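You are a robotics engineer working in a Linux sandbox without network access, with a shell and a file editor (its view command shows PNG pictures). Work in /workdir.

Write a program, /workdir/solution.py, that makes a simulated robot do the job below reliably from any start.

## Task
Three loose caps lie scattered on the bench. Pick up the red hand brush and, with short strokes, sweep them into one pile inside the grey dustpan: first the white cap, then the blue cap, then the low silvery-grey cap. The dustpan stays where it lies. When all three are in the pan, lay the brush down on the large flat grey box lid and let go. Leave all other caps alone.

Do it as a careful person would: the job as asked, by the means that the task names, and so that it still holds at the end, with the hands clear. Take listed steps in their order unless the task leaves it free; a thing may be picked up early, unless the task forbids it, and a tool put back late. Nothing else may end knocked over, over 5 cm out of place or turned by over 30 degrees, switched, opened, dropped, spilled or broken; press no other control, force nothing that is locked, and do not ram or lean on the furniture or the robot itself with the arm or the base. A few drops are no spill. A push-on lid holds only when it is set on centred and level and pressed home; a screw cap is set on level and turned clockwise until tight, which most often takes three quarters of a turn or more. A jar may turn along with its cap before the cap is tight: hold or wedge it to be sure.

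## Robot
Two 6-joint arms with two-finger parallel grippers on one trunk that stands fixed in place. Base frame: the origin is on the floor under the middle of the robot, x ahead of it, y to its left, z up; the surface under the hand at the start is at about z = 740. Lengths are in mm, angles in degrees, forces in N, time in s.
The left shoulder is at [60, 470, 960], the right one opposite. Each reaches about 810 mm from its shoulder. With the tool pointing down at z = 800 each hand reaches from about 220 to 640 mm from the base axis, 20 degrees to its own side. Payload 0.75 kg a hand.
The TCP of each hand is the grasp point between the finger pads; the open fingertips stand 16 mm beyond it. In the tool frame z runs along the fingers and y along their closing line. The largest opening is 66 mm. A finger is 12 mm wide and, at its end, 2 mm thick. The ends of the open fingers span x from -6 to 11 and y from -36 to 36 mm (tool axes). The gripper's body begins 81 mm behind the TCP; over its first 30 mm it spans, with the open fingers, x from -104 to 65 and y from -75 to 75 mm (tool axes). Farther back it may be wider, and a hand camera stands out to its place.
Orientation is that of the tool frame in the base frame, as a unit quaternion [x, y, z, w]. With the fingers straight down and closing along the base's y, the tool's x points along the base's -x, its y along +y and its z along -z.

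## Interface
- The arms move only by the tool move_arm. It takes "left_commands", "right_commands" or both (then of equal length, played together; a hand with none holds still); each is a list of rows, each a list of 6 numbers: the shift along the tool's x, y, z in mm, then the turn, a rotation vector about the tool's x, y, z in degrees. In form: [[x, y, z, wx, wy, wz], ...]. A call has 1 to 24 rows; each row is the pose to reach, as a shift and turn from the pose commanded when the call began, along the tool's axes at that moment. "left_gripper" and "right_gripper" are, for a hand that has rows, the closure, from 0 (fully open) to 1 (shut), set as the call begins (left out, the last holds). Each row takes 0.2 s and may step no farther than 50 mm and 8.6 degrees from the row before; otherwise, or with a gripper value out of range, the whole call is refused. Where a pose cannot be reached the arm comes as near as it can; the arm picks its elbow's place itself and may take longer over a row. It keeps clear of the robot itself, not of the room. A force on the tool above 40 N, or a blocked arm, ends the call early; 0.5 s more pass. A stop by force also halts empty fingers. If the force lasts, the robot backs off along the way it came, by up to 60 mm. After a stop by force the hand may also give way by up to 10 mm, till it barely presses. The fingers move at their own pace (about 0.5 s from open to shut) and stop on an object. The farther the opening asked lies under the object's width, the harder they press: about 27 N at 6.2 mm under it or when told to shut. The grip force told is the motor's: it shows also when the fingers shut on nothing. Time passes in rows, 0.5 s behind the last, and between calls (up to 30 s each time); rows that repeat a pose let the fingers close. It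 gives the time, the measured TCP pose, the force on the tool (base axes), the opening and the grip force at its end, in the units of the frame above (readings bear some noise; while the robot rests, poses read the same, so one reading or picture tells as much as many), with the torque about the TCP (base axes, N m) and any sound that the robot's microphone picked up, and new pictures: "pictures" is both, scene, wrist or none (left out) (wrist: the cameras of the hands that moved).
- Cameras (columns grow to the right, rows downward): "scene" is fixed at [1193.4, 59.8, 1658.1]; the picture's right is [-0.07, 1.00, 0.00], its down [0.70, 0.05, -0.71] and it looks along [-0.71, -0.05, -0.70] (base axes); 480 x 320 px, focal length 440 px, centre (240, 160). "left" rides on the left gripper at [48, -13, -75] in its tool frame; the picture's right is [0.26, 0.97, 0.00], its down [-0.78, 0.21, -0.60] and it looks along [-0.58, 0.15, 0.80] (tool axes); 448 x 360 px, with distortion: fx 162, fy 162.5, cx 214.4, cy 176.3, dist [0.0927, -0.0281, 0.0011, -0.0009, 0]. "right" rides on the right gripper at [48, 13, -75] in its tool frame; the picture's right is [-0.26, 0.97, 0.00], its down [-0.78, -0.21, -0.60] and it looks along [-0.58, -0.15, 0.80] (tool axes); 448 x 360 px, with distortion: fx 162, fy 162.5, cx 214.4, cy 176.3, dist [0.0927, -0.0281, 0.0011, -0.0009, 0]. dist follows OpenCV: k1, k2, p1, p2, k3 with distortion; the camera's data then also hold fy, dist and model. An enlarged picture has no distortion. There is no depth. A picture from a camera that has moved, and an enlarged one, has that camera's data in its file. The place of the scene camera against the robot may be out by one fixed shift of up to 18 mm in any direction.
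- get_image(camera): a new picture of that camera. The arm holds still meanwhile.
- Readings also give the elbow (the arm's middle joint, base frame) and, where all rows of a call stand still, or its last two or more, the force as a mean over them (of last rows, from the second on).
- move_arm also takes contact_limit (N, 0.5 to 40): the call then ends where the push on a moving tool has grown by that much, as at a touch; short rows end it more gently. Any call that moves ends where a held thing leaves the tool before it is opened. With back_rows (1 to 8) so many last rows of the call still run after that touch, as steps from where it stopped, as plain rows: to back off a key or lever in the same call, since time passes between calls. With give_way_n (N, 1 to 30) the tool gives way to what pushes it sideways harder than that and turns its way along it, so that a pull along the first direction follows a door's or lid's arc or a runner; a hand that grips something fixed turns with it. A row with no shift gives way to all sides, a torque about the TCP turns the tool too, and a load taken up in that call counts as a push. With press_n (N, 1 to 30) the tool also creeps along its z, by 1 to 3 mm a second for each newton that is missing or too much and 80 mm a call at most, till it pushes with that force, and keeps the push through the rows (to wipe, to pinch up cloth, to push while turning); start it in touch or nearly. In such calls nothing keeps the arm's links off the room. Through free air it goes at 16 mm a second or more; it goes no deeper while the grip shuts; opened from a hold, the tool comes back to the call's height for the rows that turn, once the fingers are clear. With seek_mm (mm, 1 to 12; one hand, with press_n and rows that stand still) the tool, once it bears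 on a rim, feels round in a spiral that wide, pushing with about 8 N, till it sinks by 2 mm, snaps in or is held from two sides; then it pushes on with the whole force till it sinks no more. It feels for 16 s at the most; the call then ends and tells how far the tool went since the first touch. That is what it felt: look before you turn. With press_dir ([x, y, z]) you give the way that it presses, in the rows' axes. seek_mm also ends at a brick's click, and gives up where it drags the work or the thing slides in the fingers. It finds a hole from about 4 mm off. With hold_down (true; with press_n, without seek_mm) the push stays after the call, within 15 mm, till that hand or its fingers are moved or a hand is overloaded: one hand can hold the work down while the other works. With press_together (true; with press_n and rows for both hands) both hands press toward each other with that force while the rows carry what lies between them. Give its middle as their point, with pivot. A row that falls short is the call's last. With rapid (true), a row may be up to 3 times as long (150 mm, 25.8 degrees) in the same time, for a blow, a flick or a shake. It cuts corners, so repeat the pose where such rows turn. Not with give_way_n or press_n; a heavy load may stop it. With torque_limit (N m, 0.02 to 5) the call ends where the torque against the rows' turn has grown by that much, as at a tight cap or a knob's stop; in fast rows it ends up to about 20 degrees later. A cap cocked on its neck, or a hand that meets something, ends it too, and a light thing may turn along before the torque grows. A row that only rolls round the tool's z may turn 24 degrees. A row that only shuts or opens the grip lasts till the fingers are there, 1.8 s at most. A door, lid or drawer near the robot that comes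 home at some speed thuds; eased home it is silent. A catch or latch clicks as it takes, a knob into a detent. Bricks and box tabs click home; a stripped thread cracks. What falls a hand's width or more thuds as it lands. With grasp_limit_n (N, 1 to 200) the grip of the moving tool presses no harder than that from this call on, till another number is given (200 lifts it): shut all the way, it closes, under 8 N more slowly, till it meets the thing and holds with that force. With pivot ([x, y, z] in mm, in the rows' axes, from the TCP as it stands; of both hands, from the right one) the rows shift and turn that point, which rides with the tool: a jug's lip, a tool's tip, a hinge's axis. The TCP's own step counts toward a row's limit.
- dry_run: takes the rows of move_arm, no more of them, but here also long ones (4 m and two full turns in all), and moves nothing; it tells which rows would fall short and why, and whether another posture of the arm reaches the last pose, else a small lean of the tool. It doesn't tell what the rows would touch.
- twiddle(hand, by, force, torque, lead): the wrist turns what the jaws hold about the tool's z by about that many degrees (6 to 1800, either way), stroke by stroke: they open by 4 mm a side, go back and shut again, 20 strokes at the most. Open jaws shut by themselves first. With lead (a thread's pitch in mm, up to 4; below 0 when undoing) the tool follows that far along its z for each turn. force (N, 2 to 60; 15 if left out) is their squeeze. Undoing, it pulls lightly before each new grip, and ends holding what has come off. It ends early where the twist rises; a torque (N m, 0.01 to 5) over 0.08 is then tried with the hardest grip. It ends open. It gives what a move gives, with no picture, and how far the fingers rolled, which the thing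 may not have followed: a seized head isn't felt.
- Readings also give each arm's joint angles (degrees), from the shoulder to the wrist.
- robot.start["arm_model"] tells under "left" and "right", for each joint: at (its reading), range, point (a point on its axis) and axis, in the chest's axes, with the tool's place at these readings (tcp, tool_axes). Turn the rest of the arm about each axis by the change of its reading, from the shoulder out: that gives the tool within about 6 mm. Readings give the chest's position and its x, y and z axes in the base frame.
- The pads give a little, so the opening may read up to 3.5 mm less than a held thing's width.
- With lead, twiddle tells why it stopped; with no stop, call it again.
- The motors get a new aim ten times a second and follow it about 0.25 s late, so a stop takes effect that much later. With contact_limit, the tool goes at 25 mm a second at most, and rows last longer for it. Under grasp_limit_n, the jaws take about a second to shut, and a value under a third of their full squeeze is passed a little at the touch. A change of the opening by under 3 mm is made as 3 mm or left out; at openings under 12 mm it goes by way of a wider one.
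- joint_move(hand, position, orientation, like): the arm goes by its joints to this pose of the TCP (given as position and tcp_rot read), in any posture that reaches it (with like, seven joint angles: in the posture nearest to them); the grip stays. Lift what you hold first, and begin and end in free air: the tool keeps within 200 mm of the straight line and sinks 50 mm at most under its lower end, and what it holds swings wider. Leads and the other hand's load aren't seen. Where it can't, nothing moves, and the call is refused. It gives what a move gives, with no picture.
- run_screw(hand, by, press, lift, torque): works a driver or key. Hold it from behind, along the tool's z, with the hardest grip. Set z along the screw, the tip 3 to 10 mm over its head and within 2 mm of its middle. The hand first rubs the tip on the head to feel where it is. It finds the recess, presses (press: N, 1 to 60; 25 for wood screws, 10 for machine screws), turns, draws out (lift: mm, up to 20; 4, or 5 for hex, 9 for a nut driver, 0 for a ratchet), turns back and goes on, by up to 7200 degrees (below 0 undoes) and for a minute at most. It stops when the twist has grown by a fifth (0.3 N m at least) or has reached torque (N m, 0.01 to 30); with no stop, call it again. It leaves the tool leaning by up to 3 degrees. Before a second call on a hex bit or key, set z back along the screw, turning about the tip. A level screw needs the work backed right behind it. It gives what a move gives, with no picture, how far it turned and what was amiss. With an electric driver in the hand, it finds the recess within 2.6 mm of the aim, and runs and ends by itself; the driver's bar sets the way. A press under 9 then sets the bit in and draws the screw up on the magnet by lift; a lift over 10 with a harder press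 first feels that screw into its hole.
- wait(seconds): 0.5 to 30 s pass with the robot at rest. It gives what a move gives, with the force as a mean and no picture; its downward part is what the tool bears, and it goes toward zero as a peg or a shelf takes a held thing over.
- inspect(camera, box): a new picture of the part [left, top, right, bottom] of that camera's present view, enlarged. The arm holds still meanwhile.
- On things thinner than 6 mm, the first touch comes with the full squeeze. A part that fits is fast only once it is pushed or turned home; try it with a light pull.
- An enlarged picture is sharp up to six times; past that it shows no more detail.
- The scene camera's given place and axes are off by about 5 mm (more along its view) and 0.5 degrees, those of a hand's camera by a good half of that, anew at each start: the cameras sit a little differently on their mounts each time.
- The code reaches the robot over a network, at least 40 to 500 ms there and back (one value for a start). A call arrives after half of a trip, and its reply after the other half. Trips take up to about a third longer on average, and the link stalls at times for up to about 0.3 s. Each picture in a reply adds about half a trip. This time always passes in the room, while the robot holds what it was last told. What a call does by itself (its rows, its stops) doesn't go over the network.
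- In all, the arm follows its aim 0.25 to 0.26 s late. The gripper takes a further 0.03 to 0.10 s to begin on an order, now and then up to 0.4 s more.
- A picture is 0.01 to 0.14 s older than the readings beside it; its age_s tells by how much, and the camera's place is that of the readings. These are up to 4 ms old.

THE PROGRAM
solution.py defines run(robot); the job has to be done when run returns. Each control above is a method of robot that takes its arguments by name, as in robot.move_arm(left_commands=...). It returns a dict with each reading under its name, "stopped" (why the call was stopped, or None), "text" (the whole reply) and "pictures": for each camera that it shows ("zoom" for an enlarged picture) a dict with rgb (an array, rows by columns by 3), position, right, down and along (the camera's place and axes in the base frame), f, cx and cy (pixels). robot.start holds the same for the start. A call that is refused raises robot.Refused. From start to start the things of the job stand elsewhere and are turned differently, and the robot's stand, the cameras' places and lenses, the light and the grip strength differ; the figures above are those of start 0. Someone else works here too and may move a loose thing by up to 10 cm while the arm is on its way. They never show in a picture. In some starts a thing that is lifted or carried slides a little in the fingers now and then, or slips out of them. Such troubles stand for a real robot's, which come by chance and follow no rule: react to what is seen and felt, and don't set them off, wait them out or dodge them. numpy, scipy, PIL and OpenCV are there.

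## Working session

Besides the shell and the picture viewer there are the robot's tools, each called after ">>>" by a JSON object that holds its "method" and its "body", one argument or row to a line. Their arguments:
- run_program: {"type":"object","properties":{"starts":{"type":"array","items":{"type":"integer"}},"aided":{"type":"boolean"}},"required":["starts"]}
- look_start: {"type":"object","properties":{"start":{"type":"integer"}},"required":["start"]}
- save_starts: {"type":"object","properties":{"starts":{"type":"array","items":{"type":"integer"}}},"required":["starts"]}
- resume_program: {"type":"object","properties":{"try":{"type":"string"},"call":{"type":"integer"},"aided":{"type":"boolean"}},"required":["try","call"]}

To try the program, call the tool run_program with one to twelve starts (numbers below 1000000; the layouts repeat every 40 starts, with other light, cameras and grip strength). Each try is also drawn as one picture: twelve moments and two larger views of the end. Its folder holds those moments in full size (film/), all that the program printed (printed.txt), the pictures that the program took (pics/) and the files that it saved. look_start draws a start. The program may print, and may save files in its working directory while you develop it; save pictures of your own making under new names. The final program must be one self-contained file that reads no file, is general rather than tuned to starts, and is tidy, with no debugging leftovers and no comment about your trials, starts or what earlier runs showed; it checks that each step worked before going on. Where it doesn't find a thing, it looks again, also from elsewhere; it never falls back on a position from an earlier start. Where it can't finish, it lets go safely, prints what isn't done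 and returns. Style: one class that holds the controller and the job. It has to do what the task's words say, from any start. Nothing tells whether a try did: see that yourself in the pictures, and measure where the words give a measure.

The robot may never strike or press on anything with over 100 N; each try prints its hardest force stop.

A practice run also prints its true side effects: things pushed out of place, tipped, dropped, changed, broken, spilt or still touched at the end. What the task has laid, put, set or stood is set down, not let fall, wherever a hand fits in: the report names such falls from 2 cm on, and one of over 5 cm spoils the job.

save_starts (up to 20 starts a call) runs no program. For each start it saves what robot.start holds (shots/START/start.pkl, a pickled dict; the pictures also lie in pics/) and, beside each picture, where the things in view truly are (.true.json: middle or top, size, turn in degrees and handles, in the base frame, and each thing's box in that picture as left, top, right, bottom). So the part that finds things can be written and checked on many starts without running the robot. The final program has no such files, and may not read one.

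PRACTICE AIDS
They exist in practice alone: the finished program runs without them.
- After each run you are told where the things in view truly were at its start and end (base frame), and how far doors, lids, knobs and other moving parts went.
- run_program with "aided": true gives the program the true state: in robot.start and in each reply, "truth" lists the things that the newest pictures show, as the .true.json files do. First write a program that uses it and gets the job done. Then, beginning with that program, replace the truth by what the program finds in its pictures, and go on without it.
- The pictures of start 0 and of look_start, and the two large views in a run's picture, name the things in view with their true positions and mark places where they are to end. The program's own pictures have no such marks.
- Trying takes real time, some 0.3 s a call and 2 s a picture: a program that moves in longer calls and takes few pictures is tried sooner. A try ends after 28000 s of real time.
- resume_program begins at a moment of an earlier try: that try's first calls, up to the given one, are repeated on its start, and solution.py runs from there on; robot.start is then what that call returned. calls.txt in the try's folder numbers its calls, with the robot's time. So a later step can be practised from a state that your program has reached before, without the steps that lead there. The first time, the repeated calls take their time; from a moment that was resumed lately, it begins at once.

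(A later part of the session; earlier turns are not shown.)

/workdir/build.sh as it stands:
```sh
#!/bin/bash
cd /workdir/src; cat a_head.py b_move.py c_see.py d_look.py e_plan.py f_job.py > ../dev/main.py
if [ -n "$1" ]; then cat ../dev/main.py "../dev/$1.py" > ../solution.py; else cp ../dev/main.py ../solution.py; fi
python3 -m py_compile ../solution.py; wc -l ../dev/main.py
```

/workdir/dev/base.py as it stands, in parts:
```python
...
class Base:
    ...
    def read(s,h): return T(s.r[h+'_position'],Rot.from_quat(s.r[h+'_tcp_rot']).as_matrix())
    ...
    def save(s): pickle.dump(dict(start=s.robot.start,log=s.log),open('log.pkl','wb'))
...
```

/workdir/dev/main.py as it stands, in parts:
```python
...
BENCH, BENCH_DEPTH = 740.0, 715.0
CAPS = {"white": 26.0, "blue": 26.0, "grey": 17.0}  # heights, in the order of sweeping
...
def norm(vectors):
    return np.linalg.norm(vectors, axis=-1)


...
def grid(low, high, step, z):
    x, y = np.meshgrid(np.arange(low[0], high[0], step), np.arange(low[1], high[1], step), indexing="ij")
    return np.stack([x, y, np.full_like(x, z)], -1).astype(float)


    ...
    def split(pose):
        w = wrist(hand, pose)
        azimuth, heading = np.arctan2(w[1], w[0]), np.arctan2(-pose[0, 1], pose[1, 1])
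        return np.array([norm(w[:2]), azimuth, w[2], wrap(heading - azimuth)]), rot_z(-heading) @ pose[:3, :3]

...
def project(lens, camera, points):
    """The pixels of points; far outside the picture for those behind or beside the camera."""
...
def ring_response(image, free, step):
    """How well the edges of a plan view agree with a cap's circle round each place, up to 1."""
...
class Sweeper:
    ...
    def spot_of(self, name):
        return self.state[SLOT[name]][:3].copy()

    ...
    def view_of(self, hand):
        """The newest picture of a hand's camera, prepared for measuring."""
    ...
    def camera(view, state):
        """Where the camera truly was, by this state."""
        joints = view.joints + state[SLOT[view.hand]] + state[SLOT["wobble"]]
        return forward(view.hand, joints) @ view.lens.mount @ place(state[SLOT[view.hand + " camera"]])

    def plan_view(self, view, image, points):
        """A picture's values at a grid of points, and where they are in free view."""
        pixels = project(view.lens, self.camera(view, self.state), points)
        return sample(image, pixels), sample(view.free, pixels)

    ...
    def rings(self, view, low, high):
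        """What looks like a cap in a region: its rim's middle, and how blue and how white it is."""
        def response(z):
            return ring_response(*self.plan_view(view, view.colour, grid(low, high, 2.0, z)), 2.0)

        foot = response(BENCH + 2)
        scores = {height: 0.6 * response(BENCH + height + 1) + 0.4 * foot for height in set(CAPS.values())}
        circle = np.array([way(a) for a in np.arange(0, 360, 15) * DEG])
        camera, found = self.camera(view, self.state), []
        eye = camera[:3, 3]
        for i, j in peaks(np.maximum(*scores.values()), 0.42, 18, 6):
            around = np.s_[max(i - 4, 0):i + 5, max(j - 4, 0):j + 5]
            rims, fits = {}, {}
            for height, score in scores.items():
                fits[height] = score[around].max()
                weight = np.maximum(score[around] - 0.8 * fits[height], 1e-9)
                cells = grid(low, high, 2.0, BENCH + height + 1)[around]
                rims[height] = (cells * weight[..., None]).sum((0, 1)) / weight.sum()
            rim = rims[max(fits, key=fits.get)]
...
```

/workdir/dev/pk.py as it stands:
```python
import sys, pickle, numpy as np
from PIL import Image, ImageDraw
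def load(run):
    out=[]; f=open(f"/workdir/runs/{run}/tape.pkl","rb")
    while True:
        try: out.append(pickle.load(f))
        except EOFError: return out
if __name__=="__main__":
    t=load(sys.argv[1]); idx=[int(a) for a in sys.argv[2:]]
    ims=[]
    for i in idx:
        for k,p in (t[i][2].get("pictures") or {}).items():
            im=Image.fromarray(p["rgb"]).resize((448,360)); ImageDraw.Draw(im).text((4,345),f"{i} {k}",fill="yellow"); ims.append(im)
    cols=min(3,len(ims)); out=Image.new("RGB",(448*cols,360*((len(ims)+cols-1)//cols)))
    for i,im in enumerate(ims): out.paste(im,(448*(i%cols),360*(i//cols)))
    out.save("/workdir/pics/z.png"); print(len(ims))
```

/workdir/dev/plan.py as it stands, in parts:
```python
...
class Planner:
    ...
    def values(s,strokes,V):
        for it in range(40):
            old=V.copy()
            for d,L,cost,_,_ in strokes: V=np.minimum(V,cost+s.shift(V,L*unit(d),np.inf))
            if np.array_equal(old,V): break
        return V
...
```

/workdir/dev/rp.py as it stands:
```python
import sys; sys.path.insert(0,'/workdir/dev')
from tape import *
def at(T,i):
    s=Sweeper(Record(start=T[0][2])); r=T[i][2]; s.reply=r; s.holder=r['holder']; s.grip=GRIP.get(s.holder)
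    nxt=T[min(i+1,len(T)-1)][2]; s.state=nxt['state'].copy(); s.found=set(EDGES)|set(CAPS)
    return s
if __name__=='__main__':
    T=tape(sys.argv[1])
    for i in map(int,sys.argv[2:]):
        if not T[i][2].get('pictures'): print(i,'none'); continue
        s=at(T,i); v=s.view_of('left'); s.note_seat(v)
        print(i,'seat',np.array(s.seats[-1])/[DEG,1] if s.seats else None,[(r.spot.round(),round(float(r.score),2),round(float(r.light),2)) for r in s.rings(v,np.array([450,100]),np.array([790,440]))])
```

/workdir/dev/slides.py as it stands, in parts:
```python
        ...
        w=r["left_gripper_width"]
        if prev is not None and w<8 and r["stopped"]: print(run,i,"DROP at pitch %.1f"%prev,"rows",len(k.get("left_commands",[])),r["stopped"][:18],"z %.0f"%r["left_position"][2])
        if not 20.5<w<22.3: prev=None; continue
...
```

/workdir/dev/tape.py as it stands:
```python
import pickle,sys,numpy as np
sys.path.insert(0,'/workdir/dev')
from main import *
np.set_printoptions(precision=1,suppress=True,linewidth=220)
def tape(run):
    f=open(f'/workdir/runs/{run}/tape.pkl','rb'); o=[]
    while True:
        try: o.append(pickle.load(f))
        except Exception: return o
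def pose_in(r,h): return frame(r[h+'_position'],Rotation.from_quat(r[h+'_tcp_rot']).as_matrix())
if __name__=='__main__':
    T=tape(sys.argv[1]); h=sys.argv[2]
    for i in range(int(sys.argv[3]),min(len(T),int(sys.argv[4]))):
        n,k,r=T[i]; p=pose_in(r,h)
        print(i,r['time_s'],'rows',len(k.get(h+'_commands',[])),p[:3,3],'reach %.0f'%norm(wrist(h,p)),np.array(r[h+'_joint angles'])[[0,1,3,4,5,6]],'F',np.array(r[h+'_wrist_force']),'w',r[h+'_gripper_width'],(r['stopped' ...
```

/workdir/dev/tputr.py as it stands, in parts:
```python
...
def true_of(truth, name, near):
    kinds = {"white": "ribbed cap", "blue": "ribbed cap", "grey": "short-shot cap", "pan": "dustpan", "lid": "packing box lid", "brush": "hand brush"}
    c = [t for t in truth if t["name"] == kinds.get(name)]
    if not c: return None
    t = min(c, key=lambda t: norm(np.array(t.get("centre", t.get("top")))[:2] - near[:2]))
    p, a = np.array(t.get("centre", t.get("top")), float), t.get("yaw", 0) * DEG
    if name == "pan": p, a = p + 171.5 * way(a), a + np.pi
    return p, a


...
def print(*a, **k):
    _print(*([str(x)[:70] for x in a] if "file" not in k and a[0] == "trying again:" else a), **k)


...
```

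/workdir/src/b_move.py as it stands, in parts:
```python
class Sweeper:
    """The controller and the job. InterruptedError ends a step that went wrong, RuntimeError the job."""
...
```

```bash
cd /workdir; awk -F'[][ ]' '$2>=55 && $2<=82' runs/076_start505/log.txt | cut -c1-170; awk -F'[][ ]' '$2>=465 && $2<=480' runs/076_start510/log.txt | cut -c1-170; python3 dev/pk.py 076_start505 59 62 63 64 65 66 77 78 79
```

```text
[55 159s] look left {'pan': True, 'bench': None, 'lid': None}
[55 159s] track_caps ['white']
[55 159s] find_cap white[464 217] pan[442 430]/-15 age 0 seat 0/2 w 21.5 OFF along -9 side -5
[55 159s] next_stroke white at [  78.2 -199.6] dir 150 turn 165 L 120.0 hold [  1. 120.  25.   0.]  price 12.5
[57 167s] sweep_stroke 
[58 170s] look left {'pan': True, 'bench': None, 'lid': None}
[58 170s] track_caps ['white']
[58 170s] find_cap white[359 273] pan[442 429]/-15 age 0 seat 0/2 w 21.5 OFF along -1 side 5
[58 170s] next_stroke white at [ -39.2 -172.5] dir 105 turn 120 L 120.0 hold [ -1. 120.  25.   0.]  price 9.2
[61 185s] sweep_stroke 
[62 189s] look left {'pan': True, 'bench': None, 'lid': None}
[62 189s] track_caps []
[63 193s] look left {'pan': True, 'bench': None, 'lid': None}
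[63 193s] track_caps []
[64 197s] look left {'pan': True, 'bench': None, 'lid': None}
[64 197s] track_caps []
[65 199s] look left {'pan': True, 'bench': None, 'lid': None}
[65 199s] track_caps []
[66 204s] look left {'pan': None, 'bench': None, 'lid': None}
[66 204s] track_caps ['white']
[76 226s] put brush[500 160]/-75/r0/z0
[77 229s] look left {'pan': True, 'bench': True, 'lid': True}
[77 229s] track_caps []
[78 232s] look left {'pan': True, 'bench': True, 'lid': True}
[78 232s] track_caps ['white', 'grey']
[79 236s] look left {'pan': True, 'bench': True, 'lid': None}
[79 236s] track_caps ['white']
[79 236s] find_cap white[334 388] pan[446 426]/-16 age 0 seat -6/16 w 65.9 OFF along -2 side -6
[80 239s] look left {'pan': True, 'bench': None, 'lid': None}
[80 239s] check_brush left True brush[498 167]/-76/r0/z0
[468 1121s] settle 2/6
[468 1121s] take left w 21.4 seat 2/6
[469 1123s] look left {'pan': True, 'bench': True, 'lid': None}
[469 1123s] track_caps ['grey']
[469 1123s] find_cap grey[543 447] pan[534 424]/-58 age 0 seat 2/5 w 21.4 OFF along 1 side 4
[469 1123s] next_stroke grey at [-14.3  19.9] dir -58 turn 0 L 110.0 hold [ -1.  92.   3. -28.]  price 2.9
[471 1131s] sweep_stroke 
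[472 1134s] look left {'pan': True, 'bench': True, 'lid': None}
[472 1134s] track_caps ['blue']
[473 1136s] look left {'pan': True, 'bench': None, 'lid': None}
[473 1136s] track_caps ['white', 'blue']
[474 1142s] look left {'pan': True, 'bench': None, 'lid': None}
[474 1142s] track_caps ['grey']
[475 1144s] look left {'pan': True, 'bench': None, 'lid': None}
[475 1144s] track_caps ['grey']
[475 1144s] find_cap grey[599 369] pan[533 427]/-58 age 0 seat 7/14 w 21.4 OFF along -15 side 6
8
```

View /workdir/pics/z.png

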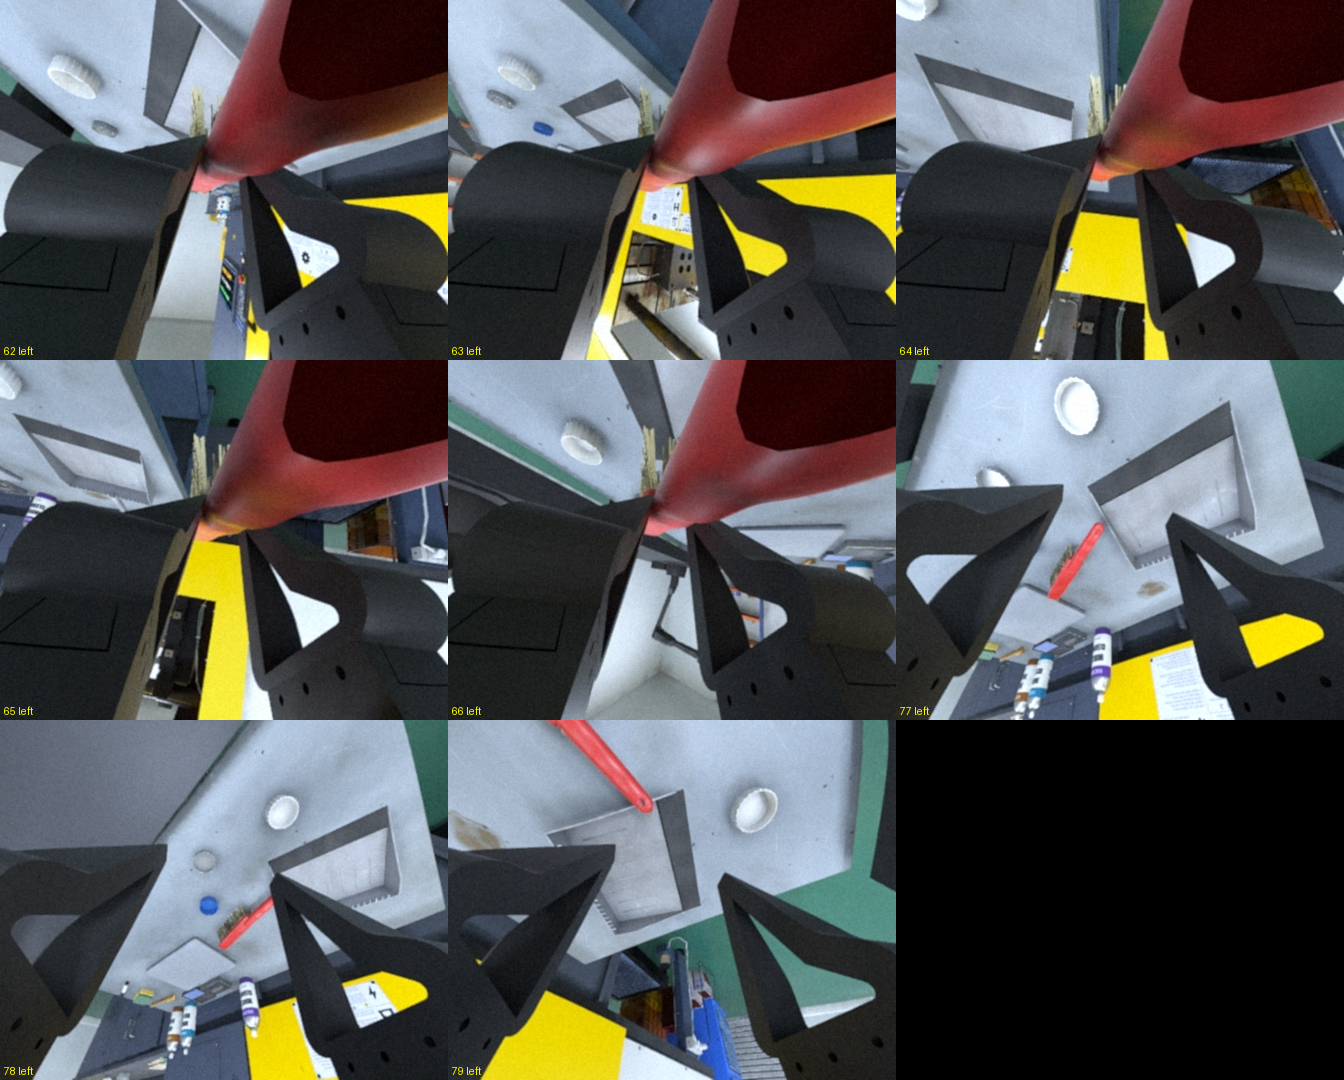

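```bash
cd /workdir; cat > dev/ringdbg.py <<'E'
from rp import *
from PIL import Image
T=tape(sys.argv[1]); p=np.array([float(sys.argv[2]),float(sys.argv[3])]); ims=[]
for i in map(int,sys.argv[4:]):
    s=at(T,i); v=s.view_of('left'); o=[]
    for z in (2,18,27,33):
        im,free=s.plan_view(v,v.colour,grid(p-70,p+70,2.0,BENCH+z)); r=ring_response(im,free,2.0); j=np.unravel_index(r.argmax(),r.shape)
        o.append('z%d %.2f@%s'%(z,r.max(),p-70+2*np.array(j)))
        if z==27: ims.append(np.clip(np.exp(im)-15,0,255).astype(np.uint8))
    print(i,o,[(r.spot.round(),round(float(r.score),2),round(float(r.light),2),round(float(r.blue),2)) for r in s.rings(v,p-170,p+170)],'eye',s.camera(v,s.state)[:3,3])
Image.fromarray(np.hstack(ims)).resize((210*len(ims),210),Image.BICUBIC).save('/workdir/pics/z.png')
E
cd dev; OMP_NUM_THREADS=1 python3 ringdbg.py 076_start505 334 388 62 63 66 77 78 79
```

```text
62 ['z2 0.43@[344. 398.]', 'z18 0.56@[322. 372.]', 'z27 0.62@[332. 388.]', 'z33 0.65@[340. 398.]'] [] eye [538.8 661.4 936.8]
63 ['z2 0.31@[338. 412.]', 'z18 0.43@[330. 366.]', 'z27 0.48@[332. 384.]', 'z33 0.49@[334. 398.]'] [] eye [393.9 843.  997.6]
66 ['z2 0.46@[354. 392.]', 'z18 0.63@[322. 382.]', 'z27 0.73@[336. 388.]', 'z33 0.75@[344. 392.]'] [(array([336., 389., 767.]), 0.55, 0.03, -0.13)] eye [588.9 490.  938. ]
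77 ['z2 0.77@[332. 388.]', 'z18 0.84@[332. 388.]', 'z27 0.86@[332. 390.]', 'z33 0.85@[332. 390.]'] [] eye [ 363.4  423.3 1049.9]
78 ['z2 0.75@[342. 392.]', 'z18 0.85@[336. 390.]', 'z27 0.89@[334. 390.]', 'z33 0.91@[330. 388.]'] [(array([338., 391., 758.]), 0.77, 0.2, -0.09)] eye [ 189.1  342.2 1130. ]
79 ['z2 0.80@[326. 396.]', 'z18 0.81@[332. 390.]', 'z27 0.83@[334. 388.]', 'z33 0.84@[336. 386.]'] [(array([331., 392., 758.]), 0.77, -0.02, -0.09)] eye [ 428.   274.2 1048.9]
```

View /workdir/pics/z.png

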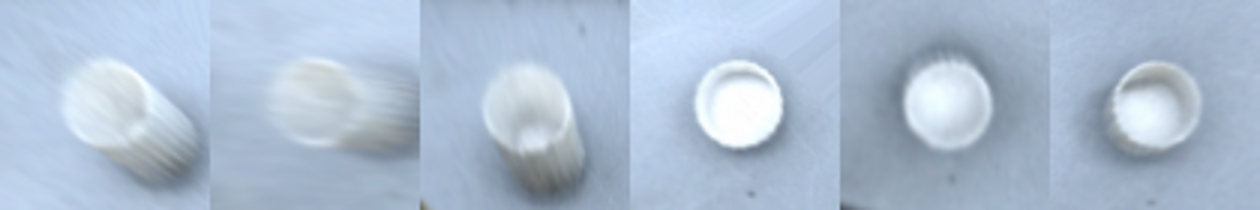

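```bash
cd /workdir; cat > dev/tints.py <<'E'
import glob,inspect,textwrap,main
from rp import *
src=textwrap.dedent(inspect.getsource(Sweeper.rings)).replace('> -0.2','> -9').replace('0.42, 18, 6','0.38, 18, 6'); ns=vars(main); exec(src,ns); Sweeper.rings=ns['rings']
out=[]; part=int(sys.argv[1])
for d in sorted(glob.glob('/workdir/runs/0[56]*/tape.pkl'))[part::2]:
    run=d.split('/')[-2]; T=tape(run)
    if len(T)<20 or not T[0][2].get('truth') or 'holder' not in T[5][2] or len(T[5][2]['state'])!=72 or 'left' not in (T[0][2].get('pictures') or {}): continue
    idx=[i for i,(n,k,r) in enumerate(T) if i>7 and 'left' in (r.get('pictures') or {}) and r.get('truth') and len(k.get('left_commands',[]))>3]
    for i in idx[::max(1,len(idx)//22)]:
        caps=[(t['name'],np.array(t.get('centre',t.get('top')))) for t in T[i][2]['truth'] if t['name'] in('ribbed cap','short-shot cap')]
        s=at(T,i); v=s.view_of('left')
        for r in s.rings(v,np.array([200,-200]),np.array([800,560])):
            dist=[(norm(c[:2]-r.spot[:2]),n) for n,c in caps]+[(999,'')]
            known=min(norm(s.spot_of(c)[:2]-r.spot[:2]) for c in CAPS)
            out.append((run,i,*min(dist),known,r.score,r.blue,r.light,r.spot))
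pickle.dump(out,open(f'/workdir/dev/tints{part}.pkl','wb')); print(len(out))
E
cd dev; (OMP_NUM_THREADS=1 timeout 570 python3 tints.py 0 & OMP_NUM_THREADS=1 timeout 570 python3 tints.py 1; wait)
```

```text
1013
1021
```

```bash
cd /workdir/dev; cat > tints2.py <<'E'
import pickle,numpy as np
D=pickle.load(open('tints0.pkl','rb'))+pickle.load(open('tints1.pkl','rb'))
np.set_printoptions(precision=2,suppress=True,linewidth=200)
real=[d for d in D if d[2]<20]; ph=[d for d in D if d[2]>=20 and d[4]>25]
print(len(real),len(ph),len(D))
for n in ('ribbed cap','short-shot cap'):
    a=np.array([d[5:8] for d in real if d[3]==n and d[6]<0.35]); print(n,len(a)); print(np.percentile(a,[0,0.5,2,10,50,90,100],axis=0).T)
print('real warm'); [print(d[0],d[1],d[3],np.array(d[5:8])) for d in real if d[6]<-0.17]
a=np.array([d[5:8] for d in ph]); print('phantom score hist',np.histogram(a[:,0],[.38,.42,.46,.5,.55,.6,1])[0], 'warm',np.histogram(a[a[:,1]<-0.2,0],[.38,.42,.46,.5,.55,.6,1])[0])
print('real score hist',np.histogram([d[5] for d in real],[.38,.42,.46,.5,.55,.6,1])[0])
for d in sorted(ph,key=lambda d:d[6])[:60]:
    if d[5]>0.42: print(d[0],d[1],np.array(d[5:8]),d[8].round())
E
python3 tints2.py
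```

```text
1649 304 2034
ribbed cap 575
[[ 0.39  0.39  0.42  0.47  0.62  0.72  0.91]
 [-0.79 -0.54 -0.13 -0.09 -0.06 -0.02  0.27]
 [-0.72 -0.66 -0.12  0.01  0.18  0.3   0.73]]
short-shot cap 464
[[ 0.38  0.39  0.42  0.53  0.68  0.75  0.82]
 [-0.24 -0.21 -0.13 -0.07 -0.06 -0.03  0.18]
 [-0.68 -0.58 -0.54 -0.48 -0.37 -0.21  0.31]]
real warm
053_start258 195 short-shot cap [ 0.69 -0.18 -0.44]
053_start278 170 short-shot cap [ 0.64 -0.2  -0.24]
054_start257 59 short-shot cap [ 0.42 -0.21 -0.21]
057_start84 26 ribbed cap [ 0.44 -0.69 -0.64]
057_start84 409 ribbed cap [ 0.53 -0.23  0.41]
062_start84 26 ribbed cap [ 0.46 -0.52 -0.66]
067_start404 26 ribbed cap [ 0.47 -0.37 -0.66]
051_start229 159 ribbed cap [ 0.5 -0.2  0.4]
053_start275 213 short-shot cap [ 0.43 -0.23 -0.13]
055_start257 157 short-shot cap [ 0.39 -0.24 -0.07]
057_start44 26 ribbed cap [ 0.47 -0.79 -0.67]
062_start44 26 ribbed cap [ 0.47 -0.78 -0.67]
phantom score hist [183  86  29   3   2   1] warm [122  56  19   0   0   0]
real score hist [  24   47   60   99  171 1248]
065_start322 230 [ 0.43 -0.39 -0.58] [285. -83. 758.]
063_start304 283 [ 0.44 -0.39 -0.71] [397. 246. 758.]
054_start275 135 [ 0.46 -0.37 -0.84] [510.  61. 758.]
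064_start326 118 [ 0.42 -0.33 -0.46] [345. 269. 758.]
053_start257 253 [ 0.42 -0.33 -0.23] [322. 341. 767.]
062_start117 513 [ 0.47 -0.32 -0.4 ] [724.  88. 767.]
057_start117 466 [ 0.44 -0.32 -0.42] [732.  78. 767.]
065_start333 57 [ 0.47 -0.32 -0.37] [447. 184. 758.]
062_start157 132 [ 0.44 -0.32 -0.41] [727.  77. 767.]
065_start333 71 [ 0.43 -0.32 -0.46] [751. 136. 758.]
062_start44 157 [ 0.43 -0.32 -0.43] [732. 173. 767.]
051_start205 239 [ 0.44 -0.31 -0.42] [721. 140. 767.]
056_start285 778 [ 0.47 -0.31 -0.4 ] [727. 170. 767.]
063_start306 190 [ 0.45 -0.31 -0.66] [371. 359. 758.]
062_start117 239 [ 0.42 -0.3  -0.4 ] [736.  92. 767.]
057_start117 246 [ 0.42 -0.3  -0.4 ] [734.  93. 767.]
064_start322 37 [ 0.48 -0.3  -0.36] [523. 367. 758.]
053_start257 242 [ 0.42 -0.3  -0.2 ] [318. 337. 758.]
063_start302 56 [ 0.44 -0.3  -0.91] [321. 263. 758.]
065_start322 269 [ 0.43 -0.3  -0.29] [412. 197. 758.]
056_start282 46 [ 0.46 -0.3  -0.38] [717. 106. 767.]
067_start401 214 [ 0.43 -0.29 -0.41] [765. 152. 767.]
065_start323 81 [ 0.42 -0.29 -0.41] [693.  63. 758.]
056_start291 110 [ 0.43 -0.29 -0.39] [681.  74. 758.]
057_start84 259 [ 0.42 -0.29 -0.41] [746. 160. 758.]
```

```bash
cd /workdir/dev; cat >> tints2.py <<'E'
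print('---')
for d in ph:
    if d[5]>0.42 and d[6]<-0.2 and d[7]>-0.25: print(d[0],d[1],np.array(d[5:8]),d[8].round())
print('--- not warm')
for d in ph:
    if d[5]>0.44 and d[6]>=-0.2: print(d[0],d[1],np.array(d[5:8]),d[8].round(),'%.0f %.0f'%(d[2],d[4]))
E
python3 tints2.py | sed -n '/^---$/,$p'
```

```text
---
053_start257 242 [ 0.45 -0.25 -0.18] [334. 247. 758.]
053_start257 242 [ 0.42 -0.3  -0.2 ] [318. 337. 758.]
053_start257 253 [ 0.44 -0.26 -0.12] [328. 241. 758.]
053_start257 253 [ 0.42 -0.33 -0.23] [322. 341. 767.]
--- not warm
050_start152 70 [ 0.47 -0.13 -0.56] [463.  56. 758.] 134 106
051_start232 42 [ 0.46 -0.06  0.39] [ 795. -145.  767.] 251 252
051_start232 223 [ 0.45 -0.04 -0.06] [456. 460. 767.] 49 62
053_start270 97 [ 0.51 -0.02  0.19] [609. 278. 758.] 34 26
054_start275 56 [ 0.47 -0.18 -0.42] [685.  65. 758.] 209 211
055_start264 80 [ 0.46 -0.05  0.16] [ 694. -152.  758.] 37 31
056_start281 172 [ 0.52 -0.01  0.21] [626. 333. 758.] 23 31
063_start301 76 [ 0.45 -0.03  0.4 ] [ 796. -146.  767.] 306 309
063_start301 85 [ 0.49 -0.03  0.44] [ 793. -147.  767.] 305 383
063_start307 70 [ 0.58 -0.1  -0.48] [329. 256. 767.] 36 35
063_start312 40 [ 0.45 -0.04  0.38] [ 795. -146.  767.] 251 255
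064_start323 35 [ 0.48  0.14 -0.12] [337. 243. 758.] 205 201
064_start328 25 [ 0.46 -0.04  0.47] [ 794. -143.  767.] 268 271
065_start323 38 [0.45 0.19 0.1 ] [424. 267. 758.] 268 264
065_start323 92 [0.46 0.04 0.11] [382. 218. 758.] 215 199
053_start266 132 [ 0.53 -0.03 -0.23] [570. 531. 767.] 25 88
053_start279 28 [ 0.48 -0.05  0.48] [ 791. -144.  767.] 313 317
056_start282 35 [ 0.58 -0.05 -0.22] [545. -38. 758.] 22 91
062_start117 157 [0.45 0.01 0.11] [564. 227. 758.] 28 30
063_start304 166 [ 0.6   1.05 -0.74] [632. 254. 767.] 20 68
063_start304 235 [ 0.44 -0.19 -0.36] [760. -32. 767.] 217 211
064_start322 91 [ 0.48 -0.16 -0.47] [438. 231. 767.] 283 277
064_start326 37 [ 0.46  0.3  -0.23] [570. 476. 758.] 397 396
064_start326 37 [0.46 0.15 0.04] [659. 434. 758.] 358 357
064_start326 62 [ 0.44 -0.16 -0.45] [331. 320. 767.] 211 219
065_start328 25 [ 0.45 -0.03  0.47] [ 794. -144.  767.] 269 272
065_start332 177 [ 0.45 -0.16 -0.5 ] [473. 343. 758.] 293 292
065_start334 89 [ 0.47 -0.06  0.22] [729. 205. 758.] 27 26
```

```bash
cd /workdir; cat > dev/sb.py <<'E'
import glob
def sub(a,b):
    ps=[p for p in glob.glob('/workdir/src/*.py') if a in open(p).read()]; assert len(ps)==1,(a,ps)
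    s=open(ps[0]).read(); assert s.count(a)==1; open(ps[0],'w').write(s.replace(a,b))
E
cd dev; python3 - <<'E'
from sb import sub
sub('''            if tint[2] - tint[0] > -0.2:
                pixels = {height: project(view.lens, camera, rims[height]) for height in rims}
                light = np.percentile(colour[:3].mean(-1), 20) - around.mean()
                found.append(Record(view=view, spot=rim, rims=rims, pixels=pixels, score=max(fits.values()),
                                    blue=tint[2] - tint[0], light=light))
''','''            blue, light = tint[2] - tint[0], np.percentile(colour[:3].mean(-1), 20) - around.mean()
            stain = blue < -0.2 and light < -0.1 and max(fits.values()) < 0.52
            if not stain:
                pixels = {height: project(view.lens, camera, rims[height]) for height in rims}
                found.append(Record(view=view, spot=rim, rims=rims, pixels=pixels, score=max(fits.values()),
                                    blue=blue, light=light))
''')
E
cd ..; ./build.sh dbg; cd dev; OMP_NUM_THREADS=1 python3 ringdbg.py 076_start505 334 388 62 63 66 77 78 79 | cut -c100-; OMP_NUM_THREADS=1 python3 rp.py 076_start504 84 86 109 110 130 131 | cut -c1-60
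```

```text
1763 ../dev/main.py
[] eye [538.8 661.4 936.8]
[] eye [393.9 843.  997.6]
[(array([336., 389., 767.]), 0.55, 0.03, -0.13)] eye [588.9 490.  938. ]
[(array([333., 389., 767.]), 0.81, 0.11, -0.2)] eye [ 363.4  423.3 1049.9]
[(array([338., 391., 758.]), 0.77, 0.2, -0.09)] eye [ 189.1  342.2 1130. ]
[(array([331., 392., 758.]), 0.77, -0.02, -0.09)] eye [ 428.   274.2 1048.9]
84 seat [-1.2  0.5] [(array([621., 272., 758.]), 0.6, -0.15)
86 seat [0.8 1.5] []
109 seat [-6.2 -4.5] [(array([625., 282., 767.]), 0.64, 0.11
110 seat [3.  3.5] []
130 seat [0.2 0.5] [(array([630., 287., 767.]), 0.46, 0.23)]
131 seat [1.  1.5] []
```

>>> {"method": "run_program", "body": {
  "starts": [512,514,515,516,517,518,519,520,521,522,523,524]
}}

```text
start 512: the program ran to its end; ended at 603 s after 223 calls; force stops 1, the hardest at 40 N; side effects: none; picture: runs/077_start512/film.png
truly, at the start (base frame, mm): hand brush middle [350.0, -178.0, 770.0], turned -116.0 degrees; ribbed cap middle [575.0, -25.0, 753.0], turned -38.0 degrees; dustpan middle [442.0, 395.0, 772.0], turned -16.0 degrees; ribbed cap middle [359.0, 72.0, 753.0], turned -126.0 degrees; short-shot cap middle [229.0, 154.0, 748.0], turned -159.0 degrees; packing box lid middle [540.0, -240.0, 749.0], turned -90.0 degrees
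truly, at the end (base frame, mm): hand brush middle [540.0, -241.0, 797.0], turned 106.0 degrees; ribbed cap middle [466.0, 388.0, 757.0], turned 18.0 degrees; dustpan middle [442.0, 395.0, 772.0], turned -16.0 degrees; ribbed cap middle [515.0, 419.0, 757.0], turned -148.0 degrees; short-shot cap middle [523.0, 362.0, 753.0], turned 179.0 degrees; packing box lid middle [540.0, -240.0, 749.0], turned -90.0 degrees; marker pen middle [440.0, -600.0, 749.0], turned -70.0 degrees; sponge middle [540.0, -590.0, 756.0]
truly, parts that move: mould release spray button slides from 0 (shut) to 3 (open) mm: -0 at the start, -0 to -0 on the way, -0 at the end; mould cleaner spray button slides from 0 (shut) to 3 (open) mm: -0 at the start, -0 to -0 on the way, -0 at the end; power off button slides from 0 (shut) to 3 (open) mm: -0 at the start, -0 to -0 on the way, -0 at the end
trying again: stopped in row 9 (left hand): the force on the tool passed its limit a
calls 223 swept 3 laid True wall 520

start 514: the program ran to its end; ended at 467 s after 148 calls; force stops 0; side effects: none; picture: runs/077_start514/film.png
truly, at the start (base frame, mm): hand brush middle [312.0, -122.0, 779.0], turned -64.0 degrees; ribbed cap middle [560.0, 93.0, 753.0], turned -35.0 degrees; dustpan middle [526.0, 422.0, 772.0], turned -174.0 degrees; ribbed cap middle [414.0, 77.0, 753.0], turned -71.0 degrees; short-shot cap middle [251.0, 136.0, 748.0], turned 29.0 degrees; packing box lid middle [566.0, -251.0, 749.0], turned 82.0 degrees
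truly, at the end (base frame, mm): hand brush middle [562.0, -249.0, 797.0], turned 98.0 degrees; ribbed cap middle [499.0, 407.0, 757.0], turned -45.0 degrees; dustpan middle [529.0, 423.0, 772.0], turned -173.0 degrees; ribbed cap middle [476.0, 348.0, 757.0], turned -70.0 degrees; short-shot cap middle [444.0, 395.0, 753.0], turned 30.0 degrees; packing box lid middle [566.0, -251.0, 749.0], turned 82.0 degrees; marker pen middle [490.0, -600.0, 749.0], turned -70.0 degrees; sponge middle [590.0, -590.0, 756.0]
truly, parts that move: right bench drawer slides from 0 (shut) to 360 (open) mm: 0 at the start, 0 to 0 on the way, 0 at the end; mould cleaner spray button slides from 0 (shut) to 3 (open) mm: -0 at the start, -0 to -0 on the way, -0 at the end; mould release spray button slides from 0 (shut) to 3 (open) mm: -0 at the start, -0 to -0 on the way, -0 at the end
calls 148 swept 3 laid True wall 421

start 515: the program ran to its end; ended at 1100 s after 450 calls; force stops 1, the hardest at 40 N; side effects: none; picture: runs/077_start515/film.png
truly, at the start (base frame, mm): hand brush middle [294.0, -236.0, 779.0], turned 106.0 degrees; ribbed cap middle [593.0, -123.0, 753.0], turned -153.0 degrees; dustpan middle [494.0, 307.0, 772.0], turned -20.0 degrees; ribbed cap middle [350.0, -40.0, 753.0], turned -90.0 degrees; short-shot cap middle [264.0, 50.0, 748.0], turned -140.0 degrees; packing box lid middle [540.0, -340.0, 749.0], turned -90.0 degrees
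truly, at the end (base frame, mm): hand brush middle [535.0, -333.0, 797.0], turned 105.0 degrees; ribbed cap middle [519.0, 282.0, 757.0], turned -107.0 degrees; dustpan middle [489.0, 307.0, 772.0], turned -19.0 degrees; ribbed cap middle [557.0, 331.0, 757.0], turned -65.0 degrees; short-shot cap middle [566.0, 248.0, 753.0], turned -155.0 degrees; packing box lid middle [540.0, -340.0, 749.0], turned -90.0 degrees; marker pen middle [440.0, -700.0, 749.0], turned -70.0 degrees; sponge middle [540.0, -690.0, 756.0]
truly, parts that move: mould cleaner spray button slides from 0 (shut) to 3 (open) mm: -0 at the start, -0 to -0 on the way, -0 at the end; mould release spray button slides from 0 (shut) to 3 (open) mm: -0 at the start, -0 to -0 on the way, -0 at the end; rust guard spray button slides from 0 (shut) to 3 (open) mm: -0 at the start, -0 to -0 on the way, -0 at the end; power off button slides from 0 (shut) to 3 (open) mm: -0 at the start, -0 to -0 on the way, -0 at the end; power on button slides from 0 (shut) to 3 (open) mm: -0 at the start, -0 to -0 on the way, -0 at the end
trying again: stopped in row 4 (left hand): the force on the tool passed its limit a
trying again: the brush isn't where it was
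trying again: the brush left the hand
calls 450 swept 3 laid True wall 824

start 516: the program ran to its end; ended at 578 s after 164 calls; force stops 0; side effects: none; picture: runs/077_start516/film.png
truly, at the start (base frame, mm): hand brush middle [287.0, -445.0, 779.0], turned 103.0 degrees; ribbed cap middle [600.0, -70.0, 753.0], turned -57.0 degrees; dustpan middle [463.0, 285.0, 772.0], turned -175.0 degrees; ribbed cap middle [340.0, -50.0, 753.0], turned 121.0 degrees; short-shot cap middle [247.0, 55.0, 748.0], turned -6.0 degrees; packing box lid middle [513.0, -355.0, 749.0], turned -80.0 degrees
truly, at the end (base frame, mm): hand brush middle [510.0, -347.0, 797.0], turned 115.0 degrees; ribbed cap middle [450.0, 270.0, 756.0], turned -17.0 degrees; dustpan middle [463.0, 285.0, 772.0], turned -175.0 degrees; ribbed cap middle [440.0, 202.0, 757.0], turned 143.0 degrees; short-shot cap middle [400.0, 243.0, 752.0], turned -3.0 degrees; packing box lid middle [513.0, -355.0, 749.0], turned -80.0 degrees; marker pen middle [440.0, -700.0, 749.0], turned -70.0 degrees; sponge middle [540.0, -690.0, 756.0]
truly, parts that move: mould cleaner spray button slides from 0 (shut) to 3 (open) mm: -0 at the start, -0 to -0 on the way, -0 at the end; mould release spray button slides from 0 (shut) to 3 (open) mm: -0 at the start, -0 to -0 on the way, -0 at the end
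calls 164 swept 3 laid True wall 525

start 517: the program ran to its end; ended at 1123 s after 457 calls; force stops 0; side effects: none; picture: runs/077_start517/film.png
truly, at the start (base frame, mm): hand brush middle [289.0, -409.0, 779.0], turned 80.0 degrees; ribbed cap middle [619.0, -124.0, 753.0], turned -173.0 degrees; dustpan middle [526.0, 182.0, 772.0], turned 44.0 degrees; ribbed cap middle [402.0, -101.0, 753.0], turned -125.0 degrees; short-shot cap middle [263.0, -11.0, 748.0], turned -112.0 degrees; packing box lid middle [548.0, -408.0, 749.0], turned -90.0 degrees; mould cleaner spray button middle [850.0, -295.0, 929.0], slid to -0.0 (shut 0.0, open 3.0)
truly, at the end (base frame, mm): hand brush middle [543.0, -404.0, 797.0], turned 105.0 degrees; ribbed cap middle [538.0, 190.0, 757.0], turned -168.0 degrees; dustpan middle [518.0, 176.0, 772.0], turned 44.0 degrees; ribbed cap middle [593.0, 167.0, 757.0], turned 174.0 degrees; short-shot cap middle [586.0, 224.0, 753.0], turned -113.0 degrees; packing box lid middle [548.0, -408.0, 749.0], turned -90.0 degrees; marker pen middle [490.0, -750.0, 749.0], turned -70.0 degrees
truly, parts that move: mould cleaner spray button slides from 0 (shut) to 3 (open) mm: -0 at the start, -0 to -0 on the way, -0 at the end; mould release spray button slides from 0 (shut) to 3 (open) mm: -0 at the start, -0 to -0 on the way, -0 at the end
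calls 457 swept 3 laid True wall 873

start 518: the program ran to its end; ended at 458 s after 146 calls; force stops 0; side effects: none; picture: runs/077_start518/film.png
truly, at the start (base frame, mm): hand brush middle [315.0, -217.0, 779.0], turned -52.0 degrees; ribbed cap middle [598.0, -36.0, 753.0], turned -87.0 degrees; dustpan middle [508.0, 309.0, 772.0], turned -64.0 degrees; ribbed cap middle [400.0, 60.0, 753.0], turned -90.0 degrees; short-shot cap middle [233.0, 136.0, 748.0], turned -96.0 degrees; packing box lid middle [590.0, -240.0, 749.0], turned -90.0 degrees; left bench drawer middle [333.0, 200.0, 616.0], slid to 0.0 (shut 0.0, open 360.0)
truly, at the end (base frame, mm): hand brush middle [583.0, -242.0, 797.0], turned 106.0 degrees; ribbed cap middle [516.0, 283.0, 757.0], turned -70.0 degrees; dustpan middle [507.0, 312.0, 772.0], turned -63.0 degrees; ribbed cap middle [573.0, 270.0, 757.0], turned -91.0 degrees; short-shot cap middle [535.0, 227.0, 753.0], turned -101.0 degrees; packing box lid middle [590.0, -240.0, 749.0], turned -90.0 degrees; marker pen middle [490.0, -600.0, 749.0], turned -70.0 degrees; sponge middle [590.0, -590.0, 756.0]
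truly, parts that move: left bench drawer slides from 0 (shut) to 360 (open) mm: 0 at the start, 0 to 0 on the way, 0 at the end; right bench drawer slides from 0 (shut) to 360 (open) mm: 0 at the start, 0 to 0 on the way, 0 at the end; mould cleaner spray button slides from 0 (shut) to 3 (open) mm: -0 at the start, -0 to -0 on the way, -0 at the end; mould release spray button slides from 0 (shut) to 3 (open) mm: -0 at the start, -0 to -0 on the way, -0 at the end
calls 146 swept 3 laid True wall 395

start 519: the program ran to its end; ended at 336 s after 104 calls; force stops 0; side effects: none; picture: runs/077_start519/film.png
truly, at the start (base frame, mm): hand brush middle [283.0, -339.0, 779.0], turned 105.0 degrees; ribbed cap middle [604.0, 107.0, 753.0], turned -159.0 degrees; dustpan middle [547.0, 378.0, 772.0], turned 120.0 degrees; ribbed cap middle [350.0, 60.0, 753.0], turned -90.0 degrees; short-shot cap middle [261.0, 147.0, 748.0], turned -160.0 degrees; packing box lid middle [540.0, -240.0, 749.0], turned -90.0 degrees
truly, at the end (base frame, mm): hand brush middle [491.0, 53.0, 779.0], turned 15.0 degrees; ribbed cap middle [490.0, 492.0, 760.0], turned -170.0 degrees; dustpan middle [553.0, 372.0, 772.0], turned 120.0 degrees; ribbed cap middle [350.0, 60.0, 753.0], turned -90.0 degrees; short-shot cap middle [261.0, 147.0, 748.0], turned -160.0 degrees; packing box lid middle [540.0, -240.0, 749.0], turned -90.0 degrees; marker pen middle [440.0, -600.0, 749.0], turned -70.0 degrees; sponge middle [540.0, -590.0, 756.0]
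truly, parts that move: mould release spray button slides from 0 (shut) to 3 (open) mm: -0 at the start, -0 to -0 on the way, -0 at the end; mould cleaner spray button slides from 0 (shut) to 3 (open) mm: -0 at the start, -0 to -0 on the way, -0 at the end
stopping: the brush can't take the white cap to the pan's mouth; not done: the white cap isn't in the pan, the blue cap isn't in the pan, the grey cap isn't in the pan, the brush isn't on the lid
calls 104 swept 0 laid False wall 324

start 520: the program ran to its end; ended at 343 s after 124 calls; force stops 0; side effects: none; picture: runs/077_start520/film.png
truly, at the start (base frame, mm): hand brush middle [349.0, -351.0, 779.0], turned -46.0 degrees; ribbed cap middle [607.0, -54.0, 753.0], turned -121.0 degrees; dustpan middle [494.0, 318.0, 772.0], turned -87.0 degrees; ribbed cap middle [436.0, -46.0, 753.0], turned 19.0 degrees; short-shot cap middle [331.0, 56.0, 748.0], turned 116.0 degrees; packing box lid middle [620.0, -324.0, 749.0], turned 85.0 degrees; left bench drawer middle [383.0, 100.0, 616.0], slid to 0.0 (shut 0.0, open 360.0)
truly, at the end (base frame, mm): hand brush middle [617.0, -315.0, 797.0], turned 99.0 degrees; ribbed cap middle [486.0, 277.0, 757.0], turned -135.0 degrees; dustpan middle [494.0, 319.0, 772.0], turned -87.0 degrees; ribbed cap middle [449.0, 234.0, 757.0], turned 22.0 degrees; short-shot cap middle [511.0, 223.0, 753.0], turned 112.0 degrees; packing box lid middle [620.0, -324.0, 749.0], turned 85.0 degrees; marker pen middle [540.0, -700.0, 749.0], turned -70.0 degrees
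truly, parts that move: left bench drawer slides from 0 (shut) to 360 (open) mm: 0 at the start, 0 to 0 on the way, 0 at the end; right bench drawer slides from 0 (shut) to 360 (open) mm: 0 at the start, 0 to 0 on the way, 0 at the end; mould cleaner spray button slides from 0 (shut) to 3 (open) mm: -0 at the start, -0 to -0 on the way, -0 at the end; mould release spray button slides from 0 (shut) to 3 (open) mm: -0 at the start, -0 to -0 on the way, -0 at the end; rust guard spray button slides from 0 (shut) to 3 (open) mm: -0 at the start, -0 to -0 on the way, -0 at the end
calls 124 swept 3 laid True wall 323

start 521: the program ran to its end; ended at 608 s after 183 calls; force stops 0; side effects: none; picture: runs/077_start521/film.png
truly, at the start (base frame, mm): hand brush middle [344.0, -335.0, 779.0], turned 6.0 degrees; ribbed cap middle [593.0, -17.0, 753.0], turned -41.0 degrees; dustpan middle [631.0, 334.0, 772.0], turned 136.0 degrees; ribbed cap middle [430.0, -25.0, 753.0], turned 61.0 degrees; short-shot cap middle [343.0, 98.0, 748.0], turned 144.0 degrees; packing box lid middle [640.0, -290.0, 749.0], turned -90.0 degrees; left bench drawer middle [383.0, 150.0, 616.0], slid to 0.0 (shut 0.0, open 360.0)
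truly, at the end (base frame, mm): hand brush middle [631.0, -292.0, 797.0], turned -118.0 degrees; ribbed cap middle [645.0, 340.0, 757.0], turned 25.0 degrees; dustpan middle [651.0, 319.0, 772.0], turned 138.0 degrees; ribbed cap middle [586.0, 354.0, 757.0], turned 60.0 degrees; short-shot cap middle [633.0, 400.0, 752.0], turned -153.0 degrees; packing box lid middle [640.0, -290.0, 749.0], turned -90.0 degrees; marker pen middle [540.0, -650.0, 749.0], turned -70.0 degrees
truly, parts that move: left bench drawer slides from 0 (shut) to 360 (open) mm: 0 at the start, 0 to 0 on the way, 0 at the end; right bench drawer slides from 0 (shut) to 360 (open) mm: 0 at the start, 0 to 0 on the way, 0 at the end; mould cleaner spray button slides from 0 (shut) to 3 (open) mm: -0 at the start, -0 to -0 on the way, -0 at the end; mould release spray button slides from 0 (shut) to 3 (open) mm: -0 at the start, -0 to -0 on the way, -0 at the end; power off button slides from 0 (shut) to 3 (open) mm: -0 at the start, -0 to -0 on the way, -0 at the end; power on button slides from 0 (shut) to 3 (open) mm: -0 at the start, -0 to -0 on the way, -0 at the end; emergency stop button slides from 0 (shut) to 6 (open) mm: 0 at the start, 0 to 0 on the way, 0 at the end
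calls 183 swept 3 laid True wall 544

start 522: the program ran to its end; ended at 871 s after 339 calls; force stops 0; side effects: none; picture: runs/077_start522/film.png
truly, at the start (base frame, mm): hand brush middle [279.0, -293.0, 779.0], turned 63.0 degrees; ribbed cap middle [568.0, -47.0, 753.0], turned 175.0 degrees; dustpan middle [626.0, 219.0, 772.0], turned 151.0 degrees; ribbed cap middle [390.0, -55.0, 753.0], turned -3.0 degrees; short-shot cap middle [231.0, 39.0, 748.0], turned -165.0 degrees; packing box lid middle [555.0, -273.0, 749.0], turned -88.0 degrees
truly, at the end (base frame, mm): hand brush middle [555.0, -275.0, 797.0], turned 108.0 degrees; ribbed cap middle [610.0, 234.0, 757.0], turned -150.0 degrees; dustpan middle [627.0, 219.0, 772.0], turned 151.0 degrees; ribbed cap middle [556.0, 214.0, 757.0], turned -18.0 degrees; short-shot cap middle [562.0, 270.0, 753.0], turned -165.0 degrees; packing box lid middle [559.0, -282.0, 749.0], turned -87.0 degrees; marker pen middle [490.0, -700.0, 749.0], turned -70.0 degrees
truly, parts that move: right bench drawer slides from 0 (shut) to 360 (open) mm: 0 at the start, 0 to 0 on the way, 0 at the end; mould cleaner spray button slides from 0 (shut) to 3 (open) mm: -0 at the start, -0 to -0 on the way, -0 at the end; left bench drawer slides from 0 (shut) to 360 (open) mm: 0 at the start, 0 to 0 on the way, 0 at the end; power on button slides from 0 (shut) to 3 (open) mm: -0 at the start, -0 to -0 on the way, -0 at the end; power off button slides from 0 (shut) to 3 (open) mm: -0 at the start, -0 to -0 on the way, -0 at the end; emergency stop button slides from 0 (shut) to 6 (open) mm: 0 at the start, 0 to 0 on the way, 0 at the end
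trying again: the brush left the hand
calls 339 swept 3 laid True wall 666

start 523: the program ran to its end; ended at 727 s after 267 calls; force stops 0; side effects: none; picture: runs/077_start523/film.png
truly, at the start (base frame, mm): hand brush middle [240.0, -185.0, 779.0], turned -80.0 degrees; ribbed cap middle [566.0, -104.0, 753.0], turned 4.0 degrees; dustpan middle [425.0, 294.0, 772.0], turned -91.0 degrees; ribbed cap middle [337.0, -46.0, 753.0], turned 156.0 degrees; short-shot cap middle [269.0, 49.0, 748.0], turned -76.0 degrees; packing box lid middle [540.0, -340.0, 749.0], turned -90.0 degrees; mould cleaner spray button middle [800.0, -245.0, 929.0], slid to -0.0 (shut 0.0, open 3.0); spare wear plate middle [730.0, -370.0, 751.0], turned -90.0 degrees; mould cleaner spray can middle [800.0, -245.0, 829.0], turned 175.0 degrees; ink pad middle [745.0, -505.0, 748.0], turned -90.0 degrees
truly, at the end (base frame, mm): hand brush middle [539.0, -330.0, 797.0], turned 106.0 degrees; ribbed cap middle [429.0, 267.0, 757.0], turned -10.0 degrees; dustpan middle [425.0, 299.0, 772.0], turned -90.0 degrees; ribbed cap middle [473.0, 230.0, 757.0], turned 153.0 degrees; short-shot cap middle [420.0, 210.0, 753.0], turned -87.0 degrees; packing box lid middle [540.0, -340.0, 749.0], turned -90.0 degrees; marker pen middle [440.0, -700.0, 749.0], turned -70.0 degrees; sponge middle [540.0, -690.0, 756.0]
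truly, parts that move: mould cleaner spray button slides from 0 (shut) to 3 (open) mm: -0 at the start, -0 to -0 on the way, -0 at the end; mould release spray button slides from 0 (shut) to 3 (open) mm: -0 at the start, -0 to -0 on the way, -0 at the end; power off button slides from 0 (shut) to 3 (open) mm: -0 at the start, -0 to -0 on the way, -0 at the end
trying again: the brush left the hand
trying again: the brush left the hand
trying again: the brush isn't where it was
calls 267 swept 3 laid True wall 592

start 524: the program ran to its end; ended at 771 s after 243 calls; force stops 2, the hardest at 40 N; side effects: none; picture: runs/077_start524/film.png
truly, at the start (base frame, mm): hand brush middle [379.0, -182.0, 779.0], turned 100.0 degrees; ribbed cap middle [526.0, -41.0, 753.0], turned 153.0 degrees; dustpan middle [573.0, 293.0, 772.0], turned 62.0 degrees; ribbed cap middle [400.0, 10.0, 753.0], turned -90.0 degrees; short-shot cap middle [264.0, 94.0, 748.0], turned 130.0 degrees; packing box lid middle [567.0, -292.0, 749.0], turned 87.0 degrees
truly, at the end (base frame, mm): hand brush middle [565.0, -286.0, 797.0], turned 103.0 degrees; ribbed cap middle [580.0, 312.0, 757.0], turned 127.0 degrees; dustpan middle [572.0, 293.0, 772.0], turned 62.0 degrees; ribbed cap middle [644.0, 311.0, 757.0], turned -100.0 degrees; short-shot cap middle [613.0, 359.0, 753.0], turned 99.0 degrees; packing box lid middle [567.0, -292.0, 749.0], turned 87.0 degrees; marker pen middle [490.0, -650.0, 749.0], turned -70.0 degrees; sponge middle [590.0, -640.0, 756.0]
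truly, parts that move: right bench drawer slides from 0 (shut) to 360 (open) mm: 0 at the start, 0 to 0 on the way, 0 at the end; mould cleaner spray button slides from 0 (shut) to 3 (open) mm: -0 at the start, -0 to -0 on the way, -0 at the end; mould release spray button slides from 0 (shut) to 3 (open) mm: -0 at the start, -0 to -0 on the way, -0 at the end; rust guard spray button slides from 0 (shut) to 3 (open) mm: -0 at the start, -0 to -0 on the way, -0 at the end
trying again: stopped in row 12 (left hand): the force on the tool passed its limit 
trying again: stopped in row 13 (left hand): the force on the tool passed its limit 
calls 243 swept 3 laid True wall 669
```

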